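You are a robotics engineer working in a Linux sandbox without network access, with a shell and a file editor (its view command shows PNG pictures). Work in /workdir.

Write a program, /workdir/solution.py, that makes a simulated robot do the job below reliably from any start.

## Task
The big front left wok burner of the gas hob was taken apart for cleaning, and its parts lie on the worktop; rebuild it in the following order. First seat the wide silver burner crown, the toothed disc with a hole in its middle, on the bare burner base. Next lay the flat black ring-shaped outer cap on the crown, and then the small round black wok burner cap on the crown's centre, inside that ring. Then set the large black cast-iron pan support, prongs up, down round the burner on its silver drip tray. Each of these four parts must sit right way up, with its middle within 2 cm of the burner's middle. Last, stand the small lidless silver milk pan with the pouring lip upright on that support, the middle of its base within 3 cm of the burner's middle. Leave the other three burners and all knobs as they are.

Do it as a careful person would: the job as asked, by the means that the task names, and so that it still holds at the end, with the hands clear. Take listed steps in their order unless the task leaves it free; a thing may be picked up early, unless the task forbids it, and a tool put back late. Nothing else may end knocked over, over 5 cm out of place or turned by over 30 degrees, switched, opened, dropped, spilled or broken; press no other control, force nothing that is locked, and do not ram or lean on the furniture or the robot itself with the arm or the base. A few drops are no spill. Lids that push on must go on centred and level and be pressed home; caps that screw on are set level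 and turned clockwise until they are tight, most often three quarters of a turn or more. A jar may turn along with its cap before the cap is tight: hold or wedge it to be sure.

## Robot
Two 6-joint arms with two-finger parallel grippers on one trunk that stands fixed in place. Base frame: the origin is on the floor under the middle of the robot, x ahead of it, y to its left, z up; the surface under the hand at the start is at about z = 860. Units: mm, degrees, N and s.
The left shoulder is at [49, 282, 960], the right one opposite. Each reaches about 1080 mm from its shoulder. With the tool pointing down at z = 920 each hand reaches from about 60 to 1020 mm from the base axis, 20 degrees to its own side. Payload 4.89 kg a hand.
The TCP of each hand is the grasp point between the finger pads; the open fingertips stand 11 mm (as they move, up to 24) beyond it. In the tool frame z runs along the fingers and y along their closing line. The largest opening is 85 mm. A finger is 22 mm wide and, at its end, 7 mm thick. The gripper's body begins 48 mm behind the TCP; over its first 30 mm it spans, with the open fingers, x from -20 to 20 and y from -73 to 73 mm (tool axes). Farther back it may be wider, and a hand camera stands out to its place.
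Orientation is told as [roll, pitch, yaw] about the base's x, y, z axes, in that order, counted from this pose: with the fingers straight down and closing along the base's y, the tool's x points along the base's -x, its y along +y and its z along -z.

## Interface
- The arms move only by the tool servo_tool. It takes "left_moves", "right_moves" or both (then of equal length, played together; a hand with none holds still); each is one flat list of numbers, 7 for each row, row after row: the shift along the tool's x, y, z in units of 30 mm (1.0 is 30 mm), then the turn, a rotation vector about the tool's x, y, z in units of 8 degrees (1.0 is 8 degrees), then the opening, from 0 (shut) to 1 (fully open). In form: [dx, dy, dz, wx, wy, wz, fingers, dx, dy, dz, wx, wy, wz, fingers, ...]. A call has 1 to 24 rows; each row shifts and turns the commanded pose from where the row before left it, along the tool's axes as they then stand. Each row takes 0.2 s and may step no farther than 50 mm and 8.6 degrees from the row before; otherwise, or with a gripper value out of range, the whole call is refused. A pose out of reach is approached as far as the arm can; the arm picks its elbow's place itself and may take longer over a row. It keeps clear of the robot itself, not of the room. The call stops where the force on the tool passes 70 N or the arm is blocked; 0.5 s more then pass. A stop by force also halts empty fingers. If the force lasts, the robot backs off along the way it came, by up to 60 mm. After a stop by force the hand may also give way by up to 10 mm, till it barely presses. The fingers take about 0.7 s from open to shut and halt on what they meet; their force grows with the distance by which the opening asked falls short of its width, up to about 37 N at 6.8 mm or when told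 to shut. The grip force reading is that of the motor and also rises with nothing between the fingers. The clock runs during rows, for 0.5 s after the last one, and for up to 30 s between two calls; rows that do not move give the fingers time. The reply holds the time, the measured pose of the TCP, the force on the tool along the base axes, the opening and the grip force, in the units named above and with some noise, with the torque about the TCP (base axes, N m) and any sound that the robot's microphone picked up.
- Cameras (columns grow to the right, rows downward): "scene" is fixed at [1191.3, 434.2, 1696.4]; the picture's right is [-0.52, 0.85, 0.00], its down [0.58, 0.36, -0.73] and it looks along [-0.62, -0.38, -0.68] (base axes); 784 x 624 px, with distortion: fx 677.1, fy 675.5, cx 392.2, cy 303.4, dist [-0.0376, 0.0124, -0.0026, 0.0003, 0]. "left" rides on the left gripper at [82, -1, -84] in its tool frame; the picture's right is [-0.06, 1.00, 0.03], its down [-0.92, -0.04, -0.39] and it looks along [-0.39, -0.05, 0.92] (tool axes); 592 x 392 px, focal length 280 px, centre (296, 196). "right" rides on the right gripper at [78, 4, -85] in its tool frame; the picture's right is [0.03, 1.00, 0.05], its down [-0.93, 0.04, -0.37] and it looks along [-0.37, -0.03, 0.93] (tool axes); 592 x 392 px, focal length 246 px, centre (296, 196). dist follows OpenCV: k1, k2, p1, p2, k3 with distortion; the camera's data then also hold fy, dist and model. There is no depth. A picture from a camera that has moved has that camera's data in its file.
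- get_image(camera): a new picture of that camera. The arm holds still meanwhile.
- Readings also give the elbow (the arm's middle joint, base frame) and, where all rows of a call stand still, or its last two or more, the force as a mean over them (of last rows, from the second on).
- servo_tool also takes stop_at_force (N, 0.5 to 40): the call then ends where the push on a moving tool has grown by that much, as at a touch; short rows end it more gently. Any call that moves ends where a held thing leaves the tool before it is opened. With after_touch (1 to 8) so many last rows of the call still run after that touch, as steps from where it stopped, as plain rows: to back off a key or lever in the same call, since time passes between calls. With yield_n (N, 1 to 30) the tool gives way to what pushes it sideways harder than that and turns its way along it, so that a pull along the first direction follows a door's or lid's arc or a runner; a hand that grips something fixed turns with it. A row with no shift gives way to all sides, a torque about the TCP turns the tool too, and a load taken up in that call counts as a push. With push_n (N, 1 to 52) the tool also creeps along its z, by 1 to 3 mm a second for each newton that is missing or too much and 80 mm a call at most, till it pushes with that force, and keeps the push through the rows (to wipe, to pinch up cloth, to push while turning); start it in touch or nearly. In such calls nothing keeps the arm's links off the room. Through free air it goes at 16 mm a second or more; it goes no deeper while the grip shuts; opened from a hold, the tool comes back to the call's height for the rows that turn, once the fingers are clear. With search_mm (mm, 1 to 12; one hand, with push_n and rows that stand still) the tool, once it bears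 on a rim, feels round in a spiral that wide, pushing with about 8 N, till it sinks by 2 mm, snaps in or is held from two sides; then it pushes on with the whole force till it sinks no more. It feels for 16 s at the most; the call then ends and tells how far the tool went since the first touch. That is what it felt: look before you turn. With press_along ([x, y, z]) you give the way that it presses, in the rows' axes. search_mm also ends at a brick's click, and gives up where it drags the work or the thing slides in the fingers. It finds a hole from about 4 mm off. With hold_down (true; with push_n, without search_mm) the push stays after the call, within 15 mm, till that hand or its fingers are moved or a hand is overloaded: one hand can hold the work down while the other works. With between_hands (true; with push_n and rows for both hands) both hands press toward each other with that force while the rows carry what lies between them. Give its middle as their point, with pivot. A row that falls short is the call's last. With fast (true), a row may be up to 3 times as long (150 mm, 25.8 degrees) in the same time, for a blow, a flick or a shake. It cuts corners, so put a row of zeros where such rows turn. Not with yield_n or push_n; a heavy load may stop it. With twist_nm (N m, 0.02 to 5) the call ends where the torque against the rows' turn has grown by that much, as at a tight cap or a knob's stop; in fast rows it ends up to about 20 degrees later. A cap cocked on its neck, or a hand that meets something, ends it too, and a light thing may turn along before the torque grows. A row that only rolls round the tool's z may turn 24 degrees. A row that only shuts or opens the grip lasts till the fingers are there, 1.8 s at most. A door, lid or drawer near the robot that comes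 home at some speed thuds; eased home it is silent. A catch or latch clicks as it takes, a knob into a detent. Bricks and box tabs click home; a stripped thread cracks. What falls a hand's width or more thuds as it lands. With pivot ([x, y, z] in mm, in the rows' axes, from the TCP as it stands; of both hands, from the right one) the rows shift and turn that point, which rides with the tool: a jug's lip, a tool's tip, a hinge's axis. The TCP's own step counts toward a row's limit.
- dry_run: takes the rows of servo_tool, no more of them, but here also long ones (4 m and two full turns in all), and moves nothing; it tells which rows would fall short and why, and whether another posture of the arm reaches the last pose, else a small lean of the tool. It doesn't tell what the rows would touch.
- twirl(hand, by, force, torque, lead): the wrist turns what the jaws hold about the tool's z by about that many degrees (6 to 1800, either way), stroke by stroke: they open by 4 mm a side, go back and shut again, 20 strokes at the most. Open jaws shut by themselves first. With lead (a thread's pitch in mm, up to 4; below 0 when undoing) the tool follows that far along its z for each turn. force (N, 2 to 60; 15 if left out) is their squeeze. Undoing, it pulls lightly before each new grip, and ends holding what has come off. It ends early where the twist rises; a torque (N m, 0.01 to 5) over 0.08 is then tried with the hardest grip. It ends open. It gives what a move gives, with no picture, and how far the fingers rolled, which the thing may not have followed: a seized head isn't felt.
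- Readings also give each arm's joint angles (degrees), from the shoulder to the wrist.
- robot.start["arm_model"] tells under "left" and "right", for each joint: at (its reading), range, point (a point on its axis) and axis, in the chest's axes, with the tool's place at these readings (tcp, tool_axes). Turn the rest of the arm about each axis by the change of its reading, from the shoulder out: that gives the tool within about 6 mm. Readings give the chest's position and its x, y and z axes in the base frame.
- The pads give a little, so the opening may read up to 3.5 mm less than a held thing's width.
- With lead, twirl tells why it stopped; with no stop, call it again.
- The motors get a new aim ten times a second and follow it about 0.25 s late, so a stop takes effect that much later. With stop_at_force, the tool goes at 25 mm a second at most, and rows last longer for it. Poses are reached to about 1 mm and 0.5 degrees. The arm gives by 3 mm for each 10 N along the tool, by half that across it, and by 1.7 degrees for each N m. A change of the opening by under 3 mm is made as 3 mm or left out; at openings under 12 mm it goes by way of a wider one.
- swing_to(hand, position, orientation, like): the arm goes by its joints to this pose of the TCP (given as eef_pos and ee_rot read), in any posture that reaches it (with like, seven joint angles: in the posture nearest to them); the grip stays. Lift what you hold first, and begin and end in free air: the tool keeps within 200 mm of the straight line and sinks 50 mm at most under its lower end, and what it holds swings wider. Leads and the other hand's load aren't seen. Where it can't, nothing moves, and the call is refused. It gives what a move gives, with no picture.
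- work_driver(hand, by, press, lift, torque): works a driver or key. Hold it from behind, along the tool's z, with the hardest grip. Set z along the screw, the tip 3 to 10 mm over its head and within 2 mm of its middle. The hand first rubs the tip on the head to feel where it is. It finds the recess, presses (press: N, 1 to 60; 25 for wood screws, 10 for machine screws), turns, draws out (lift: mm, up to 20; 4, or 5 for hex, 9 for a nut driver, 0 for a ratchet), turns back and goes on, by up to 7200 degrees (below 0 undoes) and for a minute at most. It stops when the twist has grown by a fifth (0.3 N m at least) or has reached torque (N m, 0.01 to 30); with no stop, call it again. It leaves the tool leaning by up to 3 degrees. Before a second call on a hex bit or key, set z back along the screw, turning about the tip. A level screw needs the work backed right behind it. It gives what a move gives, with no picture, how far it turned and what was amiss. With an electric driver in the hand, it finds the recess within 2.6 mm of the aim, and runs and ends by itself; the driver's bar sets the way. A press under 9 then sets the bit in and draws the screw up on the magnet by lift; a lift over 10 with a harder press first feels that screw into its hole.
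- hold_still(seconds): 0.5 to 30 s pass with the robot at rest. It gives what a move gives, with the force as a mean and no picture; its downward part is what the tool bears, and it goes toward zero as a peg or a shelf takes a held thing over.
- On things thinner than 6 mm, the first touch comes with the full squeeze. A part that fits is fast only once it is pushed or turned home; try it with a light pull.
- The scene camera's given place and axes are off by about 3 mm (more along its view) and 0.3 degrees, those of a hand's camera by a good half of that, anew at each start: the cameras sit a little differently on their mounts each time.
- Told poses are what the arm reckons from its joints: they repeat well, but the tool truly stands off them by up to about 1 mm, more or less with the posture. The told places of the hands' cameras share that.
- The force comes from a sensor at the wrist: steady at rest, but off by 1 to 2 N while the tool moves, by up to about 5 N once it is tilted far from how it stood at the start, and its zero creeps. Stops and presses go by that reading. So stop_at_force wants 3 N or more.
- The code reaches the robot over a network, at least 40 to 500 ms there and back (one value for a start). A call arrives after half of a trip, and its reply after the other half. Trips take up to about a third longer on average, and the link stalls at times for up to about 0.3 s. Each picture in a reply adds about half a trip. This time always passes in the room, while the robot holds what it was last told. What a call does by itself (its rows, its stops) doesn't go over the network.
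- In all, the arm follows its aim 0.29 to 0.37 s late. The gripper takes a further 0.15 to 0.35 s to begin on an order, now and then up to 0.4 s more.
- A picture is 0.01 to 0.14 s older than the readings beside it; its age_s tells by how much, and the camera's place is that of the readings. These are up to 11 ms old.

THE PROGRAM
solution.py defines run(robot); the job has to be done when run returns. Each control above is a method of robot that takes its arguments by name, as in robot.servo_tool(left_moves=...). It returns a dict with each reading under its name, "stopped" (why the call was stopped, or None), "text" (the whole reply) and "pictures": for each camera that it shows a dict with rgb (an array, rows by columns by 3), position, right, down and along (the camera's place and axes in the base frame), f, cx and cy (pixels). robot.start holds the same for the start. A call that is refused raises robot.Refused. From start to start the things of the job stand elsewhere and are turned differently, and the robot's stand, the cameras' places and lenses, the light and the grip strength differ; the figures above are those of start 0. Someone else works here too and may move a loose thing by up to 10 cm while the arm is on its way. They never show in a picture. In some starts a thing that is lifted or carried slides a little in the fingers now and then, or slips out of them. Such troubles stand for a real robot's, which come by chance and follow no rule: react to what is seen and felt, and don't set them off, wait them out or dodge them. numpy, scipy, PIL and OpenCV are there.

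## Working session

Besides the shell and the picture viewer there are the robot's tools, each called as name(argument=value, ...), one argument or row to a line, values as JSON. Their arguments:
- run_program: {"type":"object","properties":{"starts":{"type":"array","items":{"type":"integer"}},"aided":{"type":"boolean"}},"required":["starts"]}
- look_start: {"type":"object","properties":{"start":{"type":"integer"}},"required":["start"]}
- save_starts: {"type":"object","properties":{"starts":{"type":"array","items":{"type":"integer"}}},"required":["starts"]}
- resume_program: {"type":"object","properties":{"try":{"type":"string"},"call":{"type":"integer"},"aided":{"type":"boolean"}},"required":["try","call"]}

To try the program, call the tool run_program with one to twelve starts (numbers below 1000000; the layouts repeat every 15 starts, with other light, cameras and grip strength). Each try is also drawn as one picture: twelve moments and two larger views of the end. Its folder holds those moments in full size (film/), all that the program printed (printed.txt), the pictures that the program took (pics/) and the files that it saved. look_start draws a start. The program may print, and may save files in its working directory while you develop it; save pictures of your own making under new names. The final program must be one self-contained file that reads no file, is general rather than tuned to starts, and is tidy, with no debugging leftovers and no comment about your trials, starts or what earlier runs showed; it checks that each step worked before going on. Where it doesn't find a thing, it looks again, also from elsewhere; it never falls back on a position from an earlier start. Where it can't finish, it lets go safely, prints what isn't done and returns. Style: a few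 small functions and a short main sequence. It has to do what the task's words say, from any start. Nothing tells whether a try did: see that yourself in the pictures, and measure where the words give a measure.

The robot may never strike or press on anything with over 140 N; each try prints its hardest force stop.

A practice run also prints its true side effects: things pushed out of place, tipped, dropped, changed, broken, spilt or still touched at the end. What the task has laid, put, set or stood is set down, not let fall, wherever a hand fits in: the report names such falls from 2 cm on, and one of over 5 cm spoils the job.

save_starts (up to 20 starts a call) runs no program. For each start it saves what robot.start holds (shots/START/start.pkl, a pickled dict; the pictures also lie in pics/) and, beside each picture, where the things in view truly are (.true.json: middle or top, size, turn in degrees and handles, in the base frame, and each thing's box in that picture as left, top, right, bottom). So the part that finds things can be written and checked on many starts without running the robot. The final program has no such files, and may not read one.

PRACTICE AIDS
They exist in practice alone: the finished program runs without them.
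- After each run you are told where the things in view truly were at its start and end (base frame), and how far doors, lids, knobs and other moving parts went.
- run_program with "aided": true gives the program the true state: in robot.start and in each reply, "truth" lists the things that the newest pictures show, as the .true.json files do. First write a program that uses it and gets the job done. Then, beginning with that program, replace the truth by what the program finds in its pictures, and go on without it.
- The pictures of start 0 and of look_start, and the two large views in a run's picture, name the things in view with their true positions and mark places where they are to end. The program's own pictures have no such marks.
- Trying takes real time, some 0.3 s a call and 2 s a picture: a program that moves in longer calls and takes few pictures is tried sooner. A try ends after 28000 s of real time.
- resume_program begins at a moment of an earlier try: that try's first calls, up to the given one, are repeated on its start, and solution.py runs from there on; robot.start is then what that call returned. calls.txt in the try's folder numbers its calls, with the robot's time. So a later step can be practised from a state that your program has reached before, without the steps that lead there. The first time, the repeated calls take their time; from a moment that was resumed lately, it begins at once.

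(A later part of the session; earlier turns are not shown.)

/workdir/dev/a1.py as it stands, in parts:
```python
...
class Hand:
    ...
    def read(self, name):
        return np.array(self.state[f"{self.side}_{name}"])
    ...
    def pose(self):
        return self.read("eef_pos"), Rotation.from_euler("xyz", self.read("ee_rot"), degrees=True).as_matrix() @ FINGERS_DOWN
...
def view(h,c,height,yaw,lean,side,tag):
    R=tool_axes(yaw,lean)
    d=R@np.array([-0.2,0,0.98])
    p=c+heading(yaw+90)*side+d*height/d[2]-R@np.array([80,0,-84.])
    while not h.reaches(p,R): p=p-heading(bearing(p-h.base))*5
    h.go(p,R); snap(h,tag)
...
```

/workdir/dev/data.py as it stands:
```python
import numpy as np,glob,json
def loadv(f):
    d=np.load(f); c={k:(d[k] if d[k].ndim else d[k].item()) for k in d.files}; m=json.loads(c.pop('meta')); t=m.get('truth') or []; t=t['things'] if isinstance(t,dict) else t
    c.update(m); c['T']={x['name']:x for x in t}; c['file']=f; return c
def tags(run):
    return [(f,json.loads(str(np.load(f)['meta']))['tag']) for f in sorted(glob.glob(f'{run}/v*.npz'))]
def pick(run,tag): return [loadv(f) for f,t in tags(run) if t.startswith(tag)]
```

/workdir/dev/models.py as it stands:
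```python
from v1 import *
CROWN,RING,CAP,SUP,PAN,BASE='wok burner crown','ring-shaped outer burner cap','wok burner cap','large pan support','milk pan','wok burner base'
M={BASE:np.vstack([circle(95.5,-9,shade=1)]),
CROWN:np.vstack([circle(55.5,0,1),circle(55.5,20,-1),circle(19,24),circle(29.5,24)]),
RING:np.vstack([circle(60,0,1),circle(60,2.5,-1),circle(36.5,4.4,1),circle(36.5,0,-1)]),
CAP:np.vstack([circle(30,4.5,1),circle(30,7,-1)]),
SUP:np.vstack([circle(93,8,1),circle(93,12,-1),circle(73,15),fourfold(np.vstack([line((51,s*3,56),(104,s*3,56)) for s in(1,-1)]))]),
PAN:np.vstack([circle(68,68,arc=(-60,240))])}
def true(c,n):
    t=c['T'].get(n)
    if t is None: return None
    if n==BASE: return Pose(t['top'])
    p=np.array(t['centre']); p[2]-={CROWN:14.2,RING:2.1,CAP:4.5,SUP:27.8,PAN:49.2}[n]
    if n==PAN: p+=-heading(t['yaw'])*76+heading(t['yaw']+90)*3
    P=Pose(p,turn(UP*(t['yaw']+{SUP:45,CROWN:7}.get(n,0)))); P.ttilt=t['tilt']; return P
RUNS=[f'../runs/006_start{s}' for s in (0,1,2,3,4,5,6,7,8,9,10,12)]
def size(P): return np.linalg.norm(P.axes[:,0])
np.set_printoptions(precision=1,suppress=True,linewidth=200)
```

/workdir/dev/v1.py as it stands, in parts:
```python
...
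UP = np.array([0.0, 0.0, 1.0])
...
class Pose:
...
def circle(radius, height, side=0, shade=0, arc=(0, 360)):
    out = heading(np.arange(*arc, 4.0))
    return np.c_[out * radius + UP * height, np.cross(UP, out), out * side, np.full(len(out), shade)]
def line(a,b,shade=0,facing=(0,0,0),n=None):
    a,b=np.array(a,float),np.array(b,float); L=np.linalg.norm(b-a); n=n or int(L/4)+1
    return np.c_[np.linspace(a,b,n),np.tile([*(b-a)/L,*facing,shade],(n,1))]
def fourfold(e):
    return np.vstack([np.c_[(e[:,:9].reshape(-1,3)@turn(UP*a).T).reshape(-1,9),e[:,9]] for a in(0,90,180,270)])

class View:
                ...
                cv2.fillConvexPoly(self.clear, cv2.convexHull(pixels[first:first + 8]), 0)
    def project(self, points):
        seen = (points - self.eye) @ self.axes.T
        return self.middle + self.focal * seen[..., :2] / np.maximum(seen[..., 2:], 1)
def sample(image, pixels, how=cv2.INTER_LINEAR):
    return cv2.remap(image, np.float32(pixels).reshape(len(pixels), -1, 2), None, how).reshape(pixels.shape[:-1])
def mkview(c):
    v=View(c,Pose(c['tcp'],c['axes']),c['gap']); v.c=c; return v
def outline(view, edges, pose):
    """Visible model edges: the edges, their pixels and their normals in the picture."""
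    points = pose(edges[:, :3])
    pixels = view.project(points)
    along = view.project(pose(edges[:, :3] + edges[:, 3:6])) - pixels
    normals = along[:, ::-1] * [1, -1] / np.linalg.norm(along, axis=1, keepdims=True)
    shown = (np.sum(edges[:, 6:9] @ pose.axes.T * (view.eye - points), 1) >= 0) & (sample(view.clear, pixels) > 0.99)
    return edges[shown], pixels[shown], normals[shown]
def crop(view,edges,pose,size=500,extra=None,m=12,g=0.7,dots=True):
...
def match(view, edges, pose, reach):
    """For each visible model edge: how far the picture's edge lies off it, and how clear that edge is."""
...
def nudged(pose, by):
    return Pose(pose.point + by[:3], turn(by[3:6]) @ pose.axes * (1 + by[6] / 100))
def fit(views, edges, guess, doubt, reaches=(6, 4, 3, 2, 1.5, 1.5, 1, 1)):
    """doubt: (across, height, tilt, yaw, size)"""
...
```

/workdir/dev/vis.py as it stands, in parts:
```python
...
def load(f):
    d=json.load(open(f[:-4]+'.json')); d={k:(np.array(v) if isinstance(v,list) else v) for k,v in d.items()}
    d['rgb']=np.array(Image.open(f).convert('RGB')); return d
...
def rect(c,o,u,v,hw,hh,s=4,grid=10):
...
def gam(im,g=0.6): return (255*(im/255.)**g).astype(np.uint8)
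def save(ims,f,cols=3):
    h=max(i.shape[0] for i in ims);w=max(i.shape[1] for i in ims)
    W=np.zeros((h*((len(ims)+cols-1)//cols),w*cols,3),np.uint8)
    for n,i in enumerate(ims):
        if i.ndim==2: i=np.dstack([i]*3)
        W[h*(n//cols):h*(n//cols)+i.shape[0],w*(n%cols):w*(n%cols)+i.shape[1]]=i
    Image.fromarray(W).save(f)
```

View /workdir/pics/a.png

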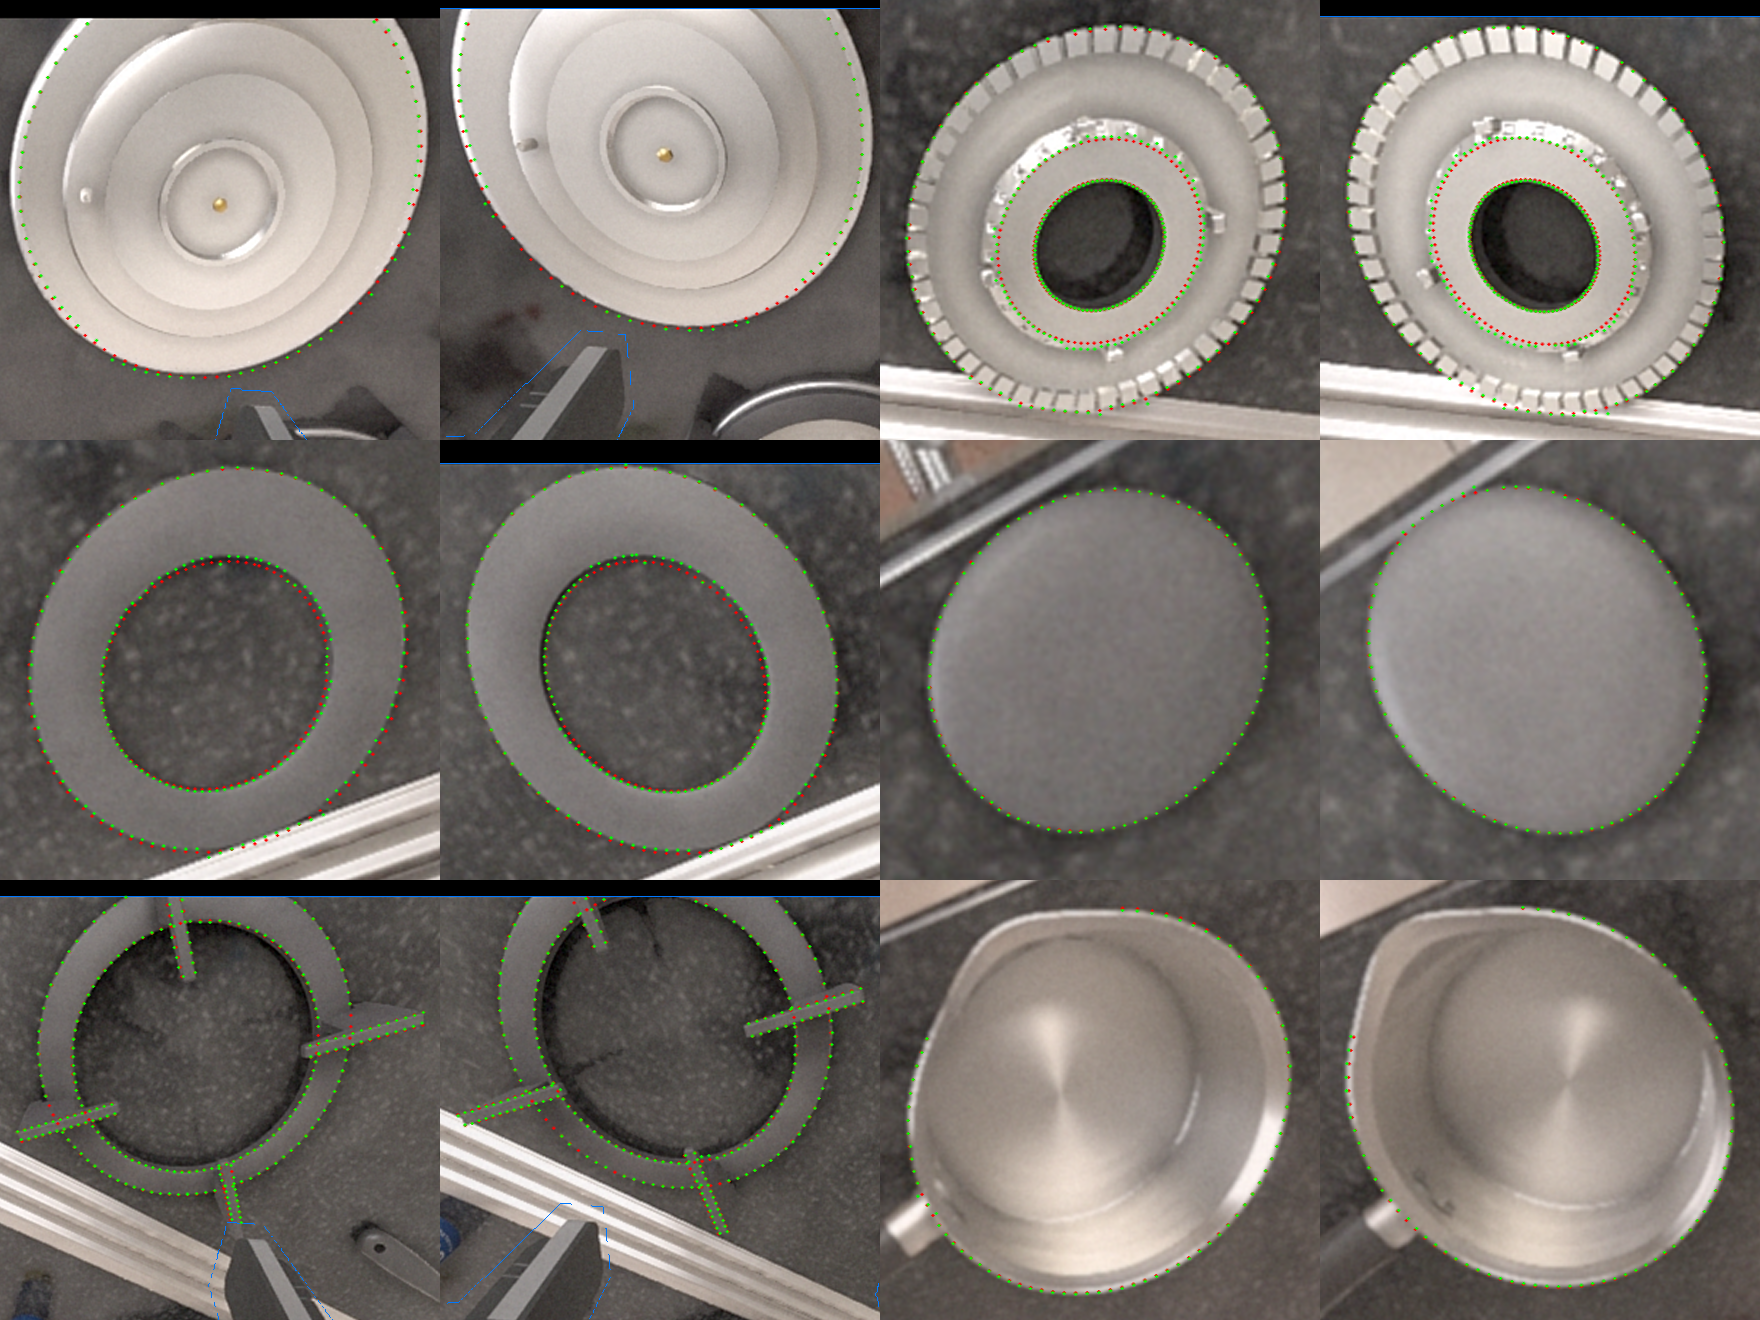

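```bash
cd /workdir/dev && sed -i 's/normals = along\[:, ::-1\] \* \[1, -1\]/normals = along[:, ::-1] * [-1, 1]/' v1.py && cat > calib.py <<'E'
from models import *
from data import *
from vis import save
import sys,pickle
def groups(n):
    G=[]
    for r in RUNS:
        cs=pick(r,'base' if n==BASE else 'pair '+n)
        for a,b in zip(cs[::2],cs[1::2]):
            if np.linalg.norm(true(a,n).point-true(b,n).point)<1 and getattr(true(a,n),'ttilt',0)==0: G.append([a,b])
        if n==BASE: G+=[[c] for t in('over wok burner crown','over ring','over wok burner cap') for c in pick(r,t) if np.linalg.norm(c['tcp'][:2]-np.array(c['T'].get(BASE,{'top':[0,0]})['top'][:2]))<60]
        else:
            G+=[[c] for c in pick(r,'pre '+n)[-1:] if true(c,n) and true(c,n).ttilt==0]
            G+=[[c] for c in pick(r,'held '+n) if true(c,n) and true(c,n).ttilt==0]
    return [[mkview(c) for c in g] for g in G]
def calib(n,S,extra=None,fixed=()):
    """S: list of [r,z,side,shade,arc]"""
    G=groups(n); P=[true(g[0].c,n) for g in G]; T=list(P); S=[list(s) for s in S]
    def build(): return np.vstack([circle(*s) for s in S]+([extra] if extra is not None else []))
    P=[fit(g,build(),p,(10,10,0.3,5*(extra is not None),0))[0] for g,p in zip(G,P)]
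    k=2*len(S)
    for reach in(2,1.5,1.5,1,1,1):
        N=k+6*len(G); H=np.zeros((N,N)); b=np.zeros(N); stat=[[] for _ in S]
        for gi,(g,p) in enumerate(zip(G,P)):
            ix=list(range(k+6*gi,k+6*gi+6))
            H[ix,ix]+=[1/30,1/30,1/30,3,3,1]; b[ix[:3]]+=(T[gi].point-p.point)/30; b[ix[3:5]]+=3*np.degrees([p.axes[1,2],-p.axes[0,2]])
            for v in g:
                for si,E in enumerate([circle(*s) for s in S]+([extra] if extra is not None else [])):
                    e,px,nr,m,w=match(v,E,p,reach)
                    if not len(e): continue
                    J=[np.sum((v.project(nudged(p,0.01*d)(e[:,:3]))-px)*nr,1)/0.01 for d in np.eye(7)[:6]]; I=list(ix)
                    if si<len(S):
                        o=e[:,:3]*[1,1,0]/S[si][0]
                        J+=[np.sum((v.project(p(e[:,:3]+0.01*d))-px)*nr,1)/0.01 for d in(o,UP)]; I+=[2*si,2*si+1]
                        stat[si].append(np.c_[m,w])
                    J=np.array(J).T; t=w/(1+(m/(reach/2))**2)**2
                    H[np.ix_(I,I)]+=J.T*t@J; b[I]+=J.T*t@m
        H[range(k),range(k)]+=0.05
        for f in fixed: H[f,f]+=1e8
        d=np.linalg.solve(H,b)
        for si,s in enumerate(S): s[0]+=d[2*si]; s[1]+=d[2*si+1]
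        P=[nudged(p,np.r_[d[k+6*i:k+6*i+6],0]) for i,p in enumerate(P)]
    print(n,len(G))
    for s,st in zip(S,stat):
        st=np.vstack(st); g=st[:,1]>0.4
        print('   r %.2f z %.2f'%tuple(s[:2]),s[2:],'strong %.2f'%g.mean(),'in0.6 %.2f'%(abs(st[g,0])<0.6).mean())
    return G,P,build()
if __name__=='__main__':
    ims=[]
    for n,S,ex in[(BASE,[(95.5,-9,1,1),(95.5,-9,-1,1),(69,-3,-1,0),(53,0,-1,0),(26,4,0,0),(29,4,0,0)],None),
      (CROWN,[(55,0,1,0),(55,20,-1,0),(55,20,1,0),(19,24,1,0),(19,24,-1,0),(30.5,24,1,0),(30.5,24,-1,0),(48.5,20,0,0)],None),
      (RING,[(59.5,0,1,0),(59.5,2.5,-1,0),(37,4.4,1,0),(37,4.4,-1,0)],None),
      (CAP,[(30,4.5,1,0),(30,7,-1,0)],None),
      (SUP,[(93,8,1,0),(93,12,-1,0),(73,15,1,0),(73,15,-1,0)],fourfold(np.vstack([line((51,s*3,55.6),(104,s*3,55.6)) for s in(1,-1)]))),
      (PAN,[(69.3,68,0,1,(-45,225)),(66,68,0,0,(-45,225)),(56,3,0,0)],None)]:
        G,P,E=calib(n,S,ex)
        for i in(0,1,2,len(G)-1): ims.append(crop(G[i][0],E,P[i],440,None))
    save(ims[:12],'../pics/a.png',4); save(ims[12:],'../pics/b.png',4)
E
time python calib.py
```

```text
wok burner base 48
   r 95.41 z -2.60 [1, 1] strong 0.98 in0.6 0.62
   r 95.64 z -7.29 [-1, 1] strong 0.88 in0.6 0.74
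   r 69.43 z -2.30 [-1, 0] strong 0.77 in0.6 0.75
   r 52.48 z 1.01 [-1, 0] strong 0.60 in0.6 0.65
   r 26.16 z 4.20 [0, 0] strong 0.71 in0.6 0.50
   r 28.65 z 4.67 [0, 0] strong 0.69 in0.6 0.59
wok burner crown 37
   r 55.09 z 4.26 [1, 0] strong 0.91 in0.6 0.58
   r 55.50 z 18.50 [-1, 0] strong 1.00 in0.6 0.94
   r 55.83 z 21.92 [1, 0] strong 0.92 in0.6 0.72
   r 18.52 z 23.58 [1, 0] strong 0.99 in0.6 0.93
   r 18.69 z 24.62 [-1, 0] strong 1.00 in0.6 0.97
   r 30.08 z 23.65 [1, 0] strong 0.98 in0.6 0.37
   r 29.87 z 24.65 [-1, 0] strong 0.98 in0.6 0.77
   r 49.09 z 19.55 [0, 0] strong 0.93 in0.6 0.52
ring-shaped outer burner cap 41
   r 59.09 z -0.28 [1, 0] strong 1.00 in0.6 0.68
   r 59.15 z 3.79 [-1, 0] strong 0.98 in0.6 0.94
   r 36.99 z 4.41 [1, 0] strong 1.00 in0.6 0.96
   r 36.99 z 4.10 [-1, 0] strong 1.00 in0.6 0.99
wok burner cap 37
   r 30.06 z 6.74 [1, 0] strong 1.00 in0.6 0.98
   r 29.94 z 7.13 [-1, 0] strong 1.00 in0.6 0.99
large pan support 35
   r 93.19 z 9.33 [1, 0] strong 1.00 in0.6 0.81
   r 92.73 z 11.91 [-1, 0] strong 0.82 in0.6 0.89
   r 72.77 z 13.80 [1, 0] strong 0.99 in0.6 0.92
   r 73.06 z 14.99 [-1, 0] strong 0.92 in0.6 0.89
milk pan 40
   r 69.16 z 71.90 [0, 1, (-45, 225)] strong 0.81 in0.6 0.48
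   r 66.69 z 73.32 [0, 0, (-45, 225)] strong 0.94 in0.6 0.65
   r 56.46 z 8.30 [0, 0] strong 0.72 in0.6 0.51
real	0m16.431s
user	0m16.161s
sys	0m0.443s
```

View /workdir/pics/a.png

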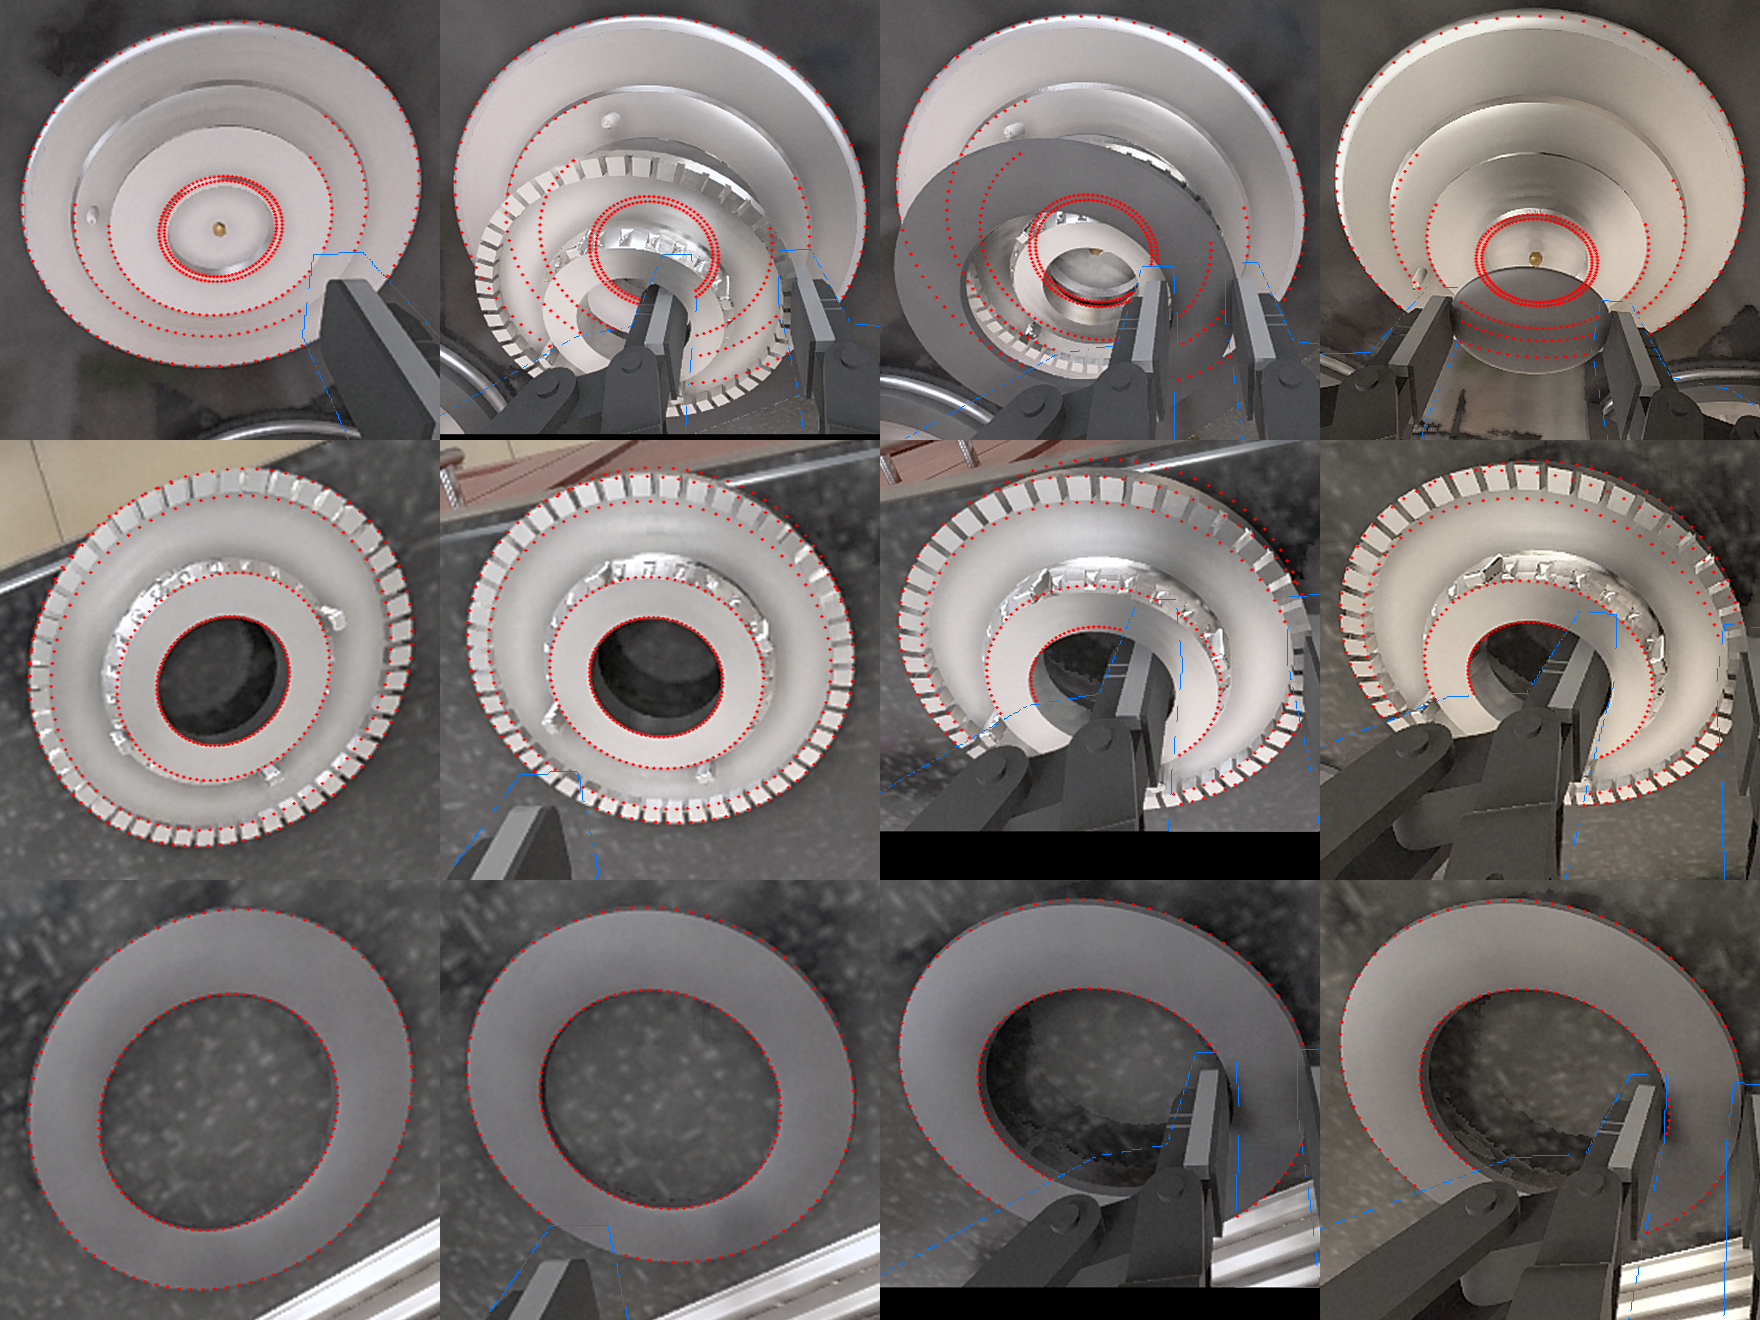

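View /workdir/pics/b.png

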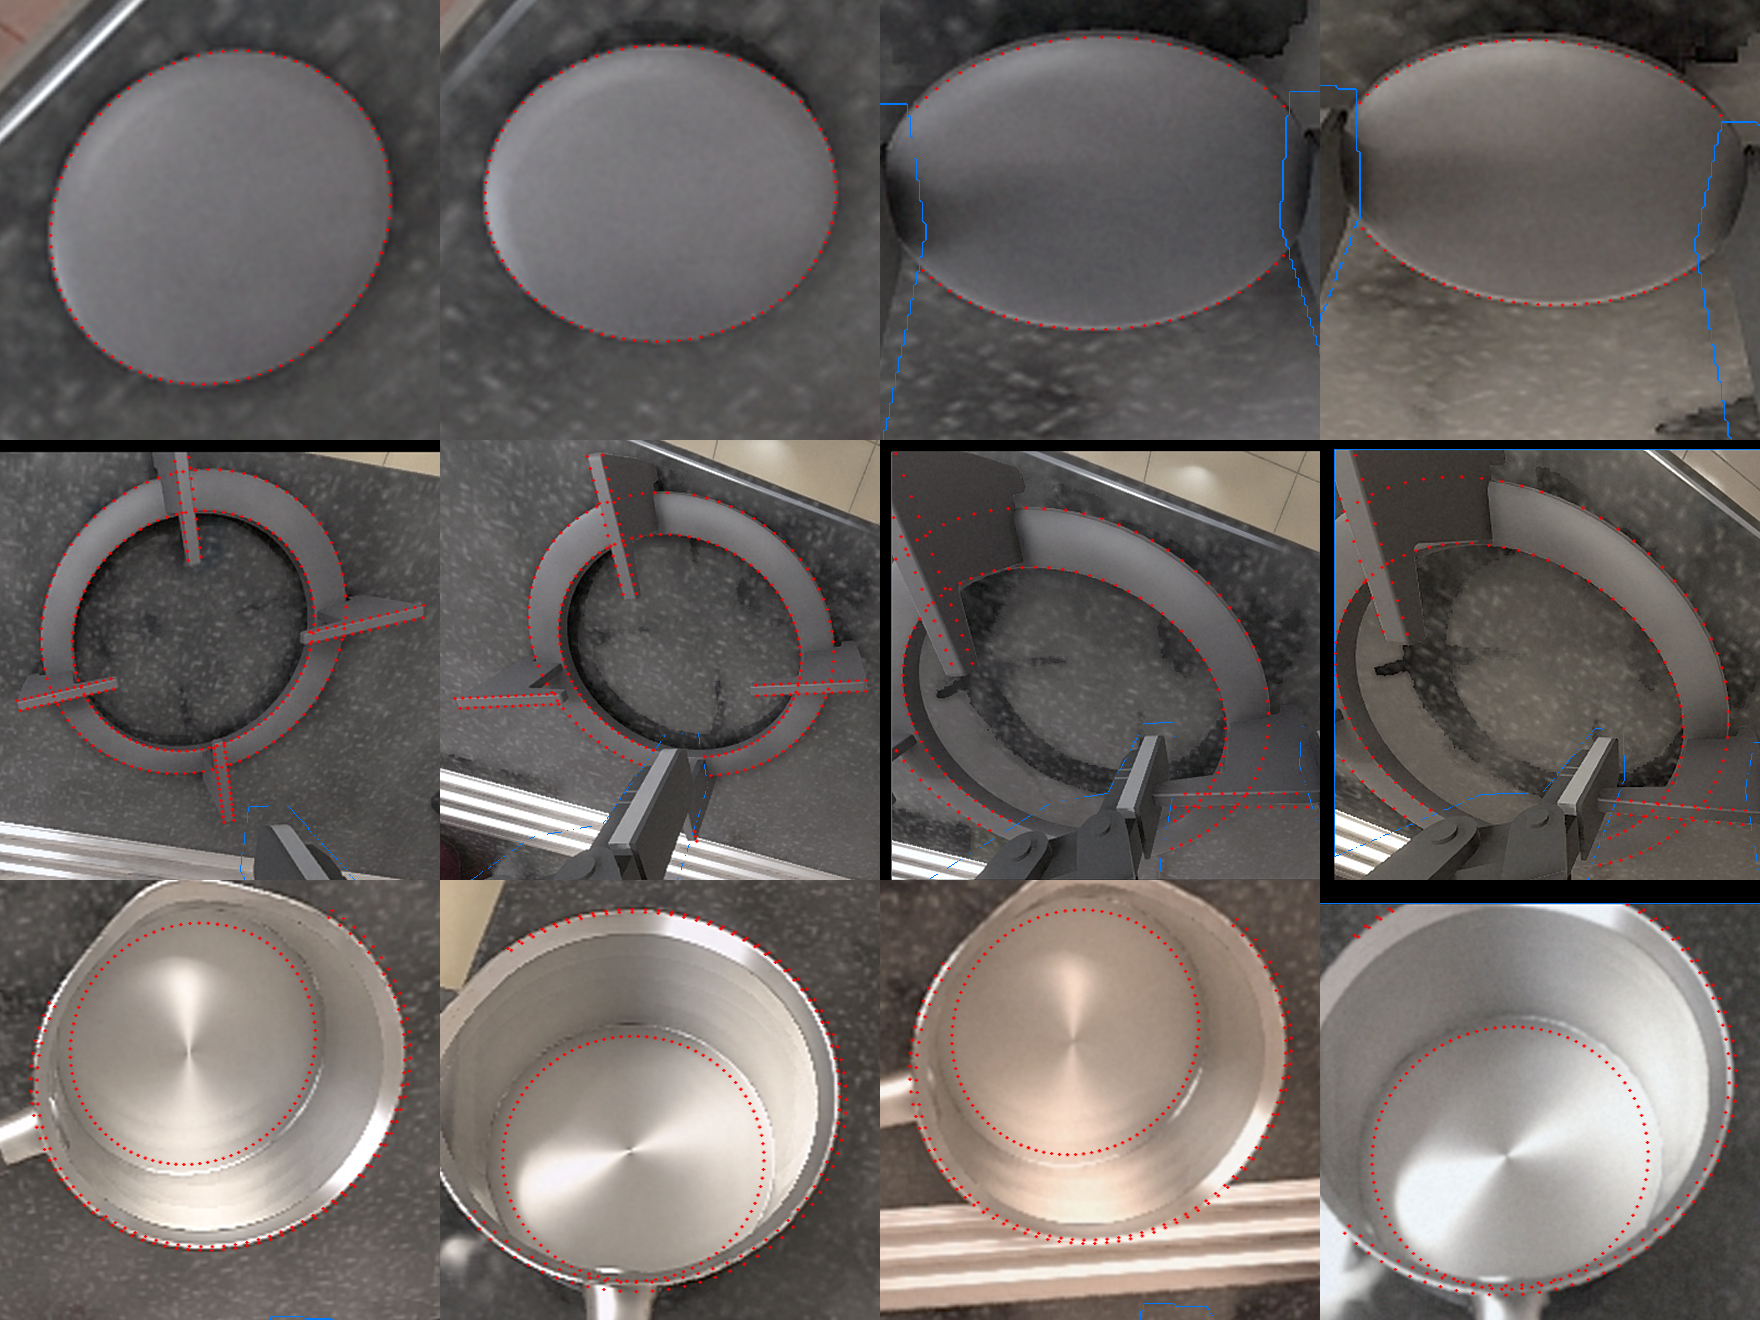

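```bash
cd /workdir/dev
python - <<'E'
s=open('v1.py').read()
s=s.replace('''    def project(self, points):''','''        rows, columns = np.indices(self.grey.shape)
        dx, dy = (cv2.Sobel(self.grey, cv2.CV_32F, i, 1 - i, scale=1 / 8) for i in (1, 0))
        dz = -(dx * (columns - self.middle[0]) + dy * (rows - self.middle[1])) / self.focal
        slope = np.dstack([dx, dy, dz]) @ self.axes @ [1, 1j, 0]
        grain = self.clear * slope ** 2 / (abs(slope) ** 2 + EPS2 ** 2)
        self.grain = cv2.GaussianBlur(np.float32(np.dstack([grain.real, grain.imag])), (0, 0), 0.7)
    def project(self, points):''')
s=s.replace("None, how).reshape(pixels.shape[:-1])","None, how).reshape(pixels.shape[:-1] + image.shape[2:])")
s+='''
EPS2=3.0
def agreement(view, edges, pose, shifts=np.zeros((1, 3))):
    across = -(edges[:, 3:6] @ pose.axes.T @ [1, 1j, 0]) ** 2
    points = pose(edges[:, :3])
    return np.concatenate([np.einsum("sec,ce->s", sample(view.grain, view.project(points + some[:, None])), [across.real, across.imag])
                           for some in np.array_split(shifts, len(shifts) // 2000 + 1)]) / len(edges)
def grid(span, pitch, heights=(0,)):
    x, y = (np.arange(-s, s + 1, pitch) for s in np.broadcast_to(span, 2))
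    return np.stack(np.meshgrid(x, y, heights), -1).reshape(-1, 3)
'''
open('v1.py','w').write(s)
s=open('models.py').read()
a=s.index('M={'); b=s.index('def true')
s=s[:a]+'''M={BASE:np.vstack([circle(95.6,-7.3,shade=1),circle(69.4,-2.3,-1),circle(52.5,0.5,-1)]),
CROWN:np.vstack([circle(55.5,18.5),circle(18.6,24),circle(29.9,24,-1)]),
RING:np.vstack([circle(59.1,0,1),circle(59.1,3.8,-1),circle(37,4.3)]),
CAP:np.vstack([circle(30,7)]),
SUP:np.vstack([circle(93,9.3,1),circle(92.8,12,-1),circle(73,14.6)]),
PAN:np.vstack([circle(69.3,68,shade=1)])}
'''+s[b:]
open('models.py','w').write(s)
E
cat > t2.py <<'E'
from models import *
from data import *
import time,pickle
FACE={BASE:(80,-8),CROWN:(42,12),RING:(48,4),CAP:(18,9),SUP:(83,14),PAN:(45,68)}
out=[]
for r in RUNS:
    cs=pick(r,'survey'); vs=[mkview(c) for c in cs]
    allT={}; [allT.update(c['T']) for c in cs]; 
    W=true({'T':allT},BASE).point[2]-70
    for vi,v in enumerate(vs):
        for n in M:
            T=true({'T':allT},n)
            t0=time.time()
            sh=grid((220,400),4,np.arange(0,91,30))+[*(v.eye[:2]+[130,0]),W]
            sc=agreement(v,M[n][::3],Pose([0,0,0]),sh); t1=time.time()-t0
            vis=0 if T is None else sample(v.clear,v.project(T(M[n][:,:3]))).mean()
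            for k in range(4):
                i=sc.argmax(); s0=sc[i]; P=Pose(sh[i]); sc[np.linalg.norm(v.project(sh)-v.project(sh[i]),axis=1)<12]=-1
                P,s=fit([v],M[n],P,(15,25,2,0,0),(2,1.5,1,1))
                e=outline(v,M[n],P)[0]
                if len(e)<5: continue
                a=agreement(v,e,P)[0]
                f=sample(v.grey,v.project(P(circle(*FACE[n])[:,:3])))
                near=min(allT.values(),key=lambda t:np.linalg.norm(v.project(np.array(t.get('centre',t.get('top',[0,0,0])),float))-v.project(P.point)))['name']
                ok=T is not None and np.linalg.norm(P.point-T.point)<30
                out.append(dict(r=r[-2:],vi=vi,n=n,k=k,s0=s0,s=s,a=a,ok=ok,vis=vis,z=P.point[2]-W,xy=P.point[:2],near=near,f=np.median(f),med=np.median(v.grey[v.clear>0]),hi=np.percentile(v.grey,99),tex=np.median(abs(f-np.roll(f,3))),t=t1))
pickle.dump(out,open('t2.pkl','wb'))
E
time python t2.py; cat > t2b.py <<'E'
from models import *
import pickle
out=pickle.load(open('t2.pkl','rb'))
fmt=lambda o:'%s v%d k%d s0 %.2f s %.2f a %.2f z %4.0f xy %s f %3.0f med %3.0f hi %3.0f tex %.1f %s'%(o['r'],o['vi'],o['k'],o['s0'],o['s'],o['a'],o['z'],o['xy'].round(),o['f'],o['med'],o['hi'],o['tex'],o['near'][:20])
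for n in M:
    O=[o for o in out if o['n']==n]
    G=[o for o in O if o['ok'] and o['vis']>0.9]; print(n,'found',len({(o['r'],o['vi']) for o in G}),'of',len({(o['r'],o['vi']) for o in O if o['vis']>0.9}),'t',O[0]['t'],'f',min(o['f'] for o in G),max(o['f'] for o in G),'z',min(o['z'] for o in G),max(o['z'] for o in G))
    for o in sorted(G,key=lambda o:o['a'])[:2]: print('  +',fmt(o))
    for o in sorted([o for o in O if not o['ok']],key=lambda o:-o['a'])[:4]: print('  -',fmt(o))
E
python t2b.py
```

```text
wok burner base found 10 of 19 t 0.30199480056762695 f 138.92107 191.25684 z 64.0300856827539 72.86762936585342
  + 12 v2 k0 s0 0.54 s 0.86 a 0.71 z   71 xy [933. 166.] f 152 med  48 hi 207 tex 1.3 wok burner base
  + t2 v2 k0 s0 0.59 s 0.85 a 0.71 z   64 xy [883. 132.] f 139 med  44 hi 204 tex 1.8 wok burner base
  - t3 v2 k3 s0 0.33 s 0.52 a 0.52 z   44 xy [939.   4.] f  51 med  56 hi 218 tex 7.2 back left burner kno
  - 10 v1 k0 s0 0.34 s 0.54 a 0.48 z   14 xy [662. 368.] f  53 med  51 hi 207 tex 4.9 large pan support
  - t4 v2 k1 s0 0.38 s 0.52 a 0.48 z   38 xy [915. -79.] f  53 med  56 hi 234 tex 7.3 back left burner kno
  - t5 v2 k2 s0 0.37 s 0.35 a 0.44 z   27 xy [890.  70.] f 180 med  54 hi 220 tex 2.2 wok burner base
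wok burner crown found 13 of 14 t 0.28399181365966797 f 120.50377 217.32352 z -1.9976756528286614 6.11802534743731
  + 10 v0 k0 s0 0.65 s 0.89 a 0.76 z   -0 xy [576.  15.] f 121 med  55 hi 216 tex 3.4 wok burner crown
  + t0 v1 k0 s0 0.57 s 0.98 a 0.77 z    4 xy [453. 103.] f 176 med  59 hi 244 tex 2.7 wok burner crown
  - t4 v2 k0 s0 0.65 s 0.71 a 0.69 z   27 xy [866. 220.] f 200 med  56 hi 234 tex 1.5 wok burner drip tray
  - t7 v2 k0 s0 0.60 s 0.76 a 0.66 z   24 xy [881. 244.] f 211 med  63 hi 240 tex 1.2 wok burner drip tray
  - t8 v2 k0 s0 0.64 s 0.72 a 0.66 z   27 xy [897. 123.] f 190 med  52 hi 224 tex 1.4 wok burner drip tray
  - t5 v2 k0 s0 0.60 s 0.68 a 0.65 z   33 xy [889.  86.] f 208 med  54 hi 220 tex 1.6 wok burner drip tray
ring-shaped outer burner cap found 24 of 24 t 0.27533411979675293 f 57.508446 117.522095 z -10.390219137461827 10.208320904065317
  + t3 v1 k3 s0 0.29 s 0.33 a 0.26 z   10 xy [636.  69.] f  67 med  49 hi 201 tex 8.3 ring-shaped outer bu
  + t1 v1 k3 s0 0.29 s 0.40 a 0.28 z   -8 xy [494. -58.] f  58 med  56 hi 231 tex 8.2 ring-shaped outer bu
  - t7 v1 k1 s0 0.72 s 0.93 a 0.70 z  -15 xy [483. 128.] f 217 med  73 hi 244 tex 2.7 wok burner head
  - t5 v1 k1 s0 0.70 s 0.75 a 0.66 z   -7 xy [546. 100.] f 161 med  60 hi 230 tex 3.8 wok burner head
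  - t8 v1 k1 s0 0.61 s 0.90 a 0.65 z  -13 xy [464. 195.] f 170 med  56 hi 230 tex 1.4 wok burner crown
  - 10 v2 k0 s0 0.46 s 0.56 a 0.64 z   23 xy [942.  28.] f 187 med  47 hi 196 tex 1.3 wok burner base
wok burner cap found 16 of 19 t 0.09293413162231445 f 65.64824 113.11726 z -8.67707500088568 3.0211536622294943
  + t8 v0 k1 s0 0.65 s 0.93 a 0.78 z   -8 xy [ 656. -255.] f  82 med  67 hi 245 tex 0.9 wok burner cap
  + t2 v0 k0 s0 0.72 s 0.95 a 0.79 z   -4 xy [ 641. -216.] f  66 med  50 hi 208 tex 0.8 wok burner cap
  - t0 v2 k2 s0 0.36 s 0.99 a 0.93 z   70 xy [598. -96.] f  43 med  49 hi 218 tex 0.8 ring-shaped outer bu
  - t6 v1 k0 s0 0.87 s 0.98 a 0.91 z   81 xy [499.  33.] f  53 med  58 hi 219 tex 3.0 ring-shaped outer bu
  - t7 v0 k1 s0 0.82 s 0.97 a 0.90 z   77 xy [483. -84.] f  58 med  82 hi 248 tex 5.2 ring-shaped outer bu
  - 12 v2 k1 s0 0.67 s 0.99 a 0.89 z   76 xy [644.  23.] f  48 med  48 hi 207 tex 5.0 ring-shaped outer bu
large pan support found 12 of 12 t 0.29096555709838867 f 33.90934 92.93454 z -4.654073404647306 5.613549196063786
  + 12 v1 k3 s0 0.23 s 0.39 a 0.19 z   -3 xy [608. 327.] f  45 med  63 hi 212 tex 6.4 large pan support
  + t6 v1 k3 s0 0.23 s 0.33 a 0.23 z   -1 xy [505. 471.] f  42 med  58 hi 219 tex 11.2 large pan support
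  - 10 v2 k0 s0 0.61 s 0.67 a 0.70 z   64 xy [902.  55.] f 162 med  47 hi 196 tex 1.6 wok burner drip tray
  - t5 v2 k0 s0 0.66 s 0.56 a 0.70 z   65 xy [870.  97.] f 182 med  54 hi 220 tex 2.3 wok burner drip tray
  - t0 v2 k0 s0 0.60 s 0.63 a 0.68 z   64 xy [870.  69.] f 158 med  49 hi 218 tex 1.9 wok burner drip tray
  - t9 v2 k0 s0 0.74 s 0.56 a 0.68 z   63 xy [895. 201.] f 197 med  66 hi 239 tex 1.8 wok burner drip tray
milk pan found 11 of 12 t 0.10001349449157715 f 106.552475 157.59845 z -2.4742888078037595 5.350941707398647
  + t4 v0 k1 s0 0.34 s 0.26 a 0.33 z   -2 xy [ 471. -409.] f 111 med  56 hi 228 tex 8.0 milk pan
  + t1 v0 k1 s0 0.57 s 0.63 a 0.51 z    4 xy [ 656. -312.] f 150 med  89 hi 234 tex 10.7 milk pan
  - t9 v2 k0 s0 0.88 s 1.00 a 0.97 z   92 xy [839. 202.] f 194 med  66 hi 239 tex 2.3 wok burner drip tray
  - t6 v2 k0 s0 0.81 s 1.00 a 0.97 z   89 xy [826. 253.] f 172 med  54 hi 227 tex 2.4 wok burner drip tray
  - t5 v2 k0 s0 0.76 s 1.00 a 0.97 z   89 xy [823. 125.] f 178 med  54 hi 220 tex 1.8 wok burner drip tray
  - t3 v2 k0 s0 0.93 s 1.00 a 0.97 z   90 xy [807. 263.] f 180 med  56 hi 218 tex 2.5 wok burner drip tray
real	0m58.262s
user	1m28.101s
sys	0m1.113s
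```

```bash
cd /workdir/dev && python - <<'E'
from models import *
from data import *
from vis import save,rect,gam
ims=[]
for r,t,i in[(0,'pair wok burner cap',0),(3,'pair wok burner cap',0),(5,'survey',1),(7,'survey',0)]:
    c=pick(RUNS[r],t)[i]; A=c['axes']
    for s in(-1,1):
        ims.append(gam(rect(c,c['tcp']+A@[11,s*45,-10],A[:,1],-A[:,2],20,30,10,5),0.6))
save(ims,'../pics/a.png',4)
E
```

```text
(no output)
```

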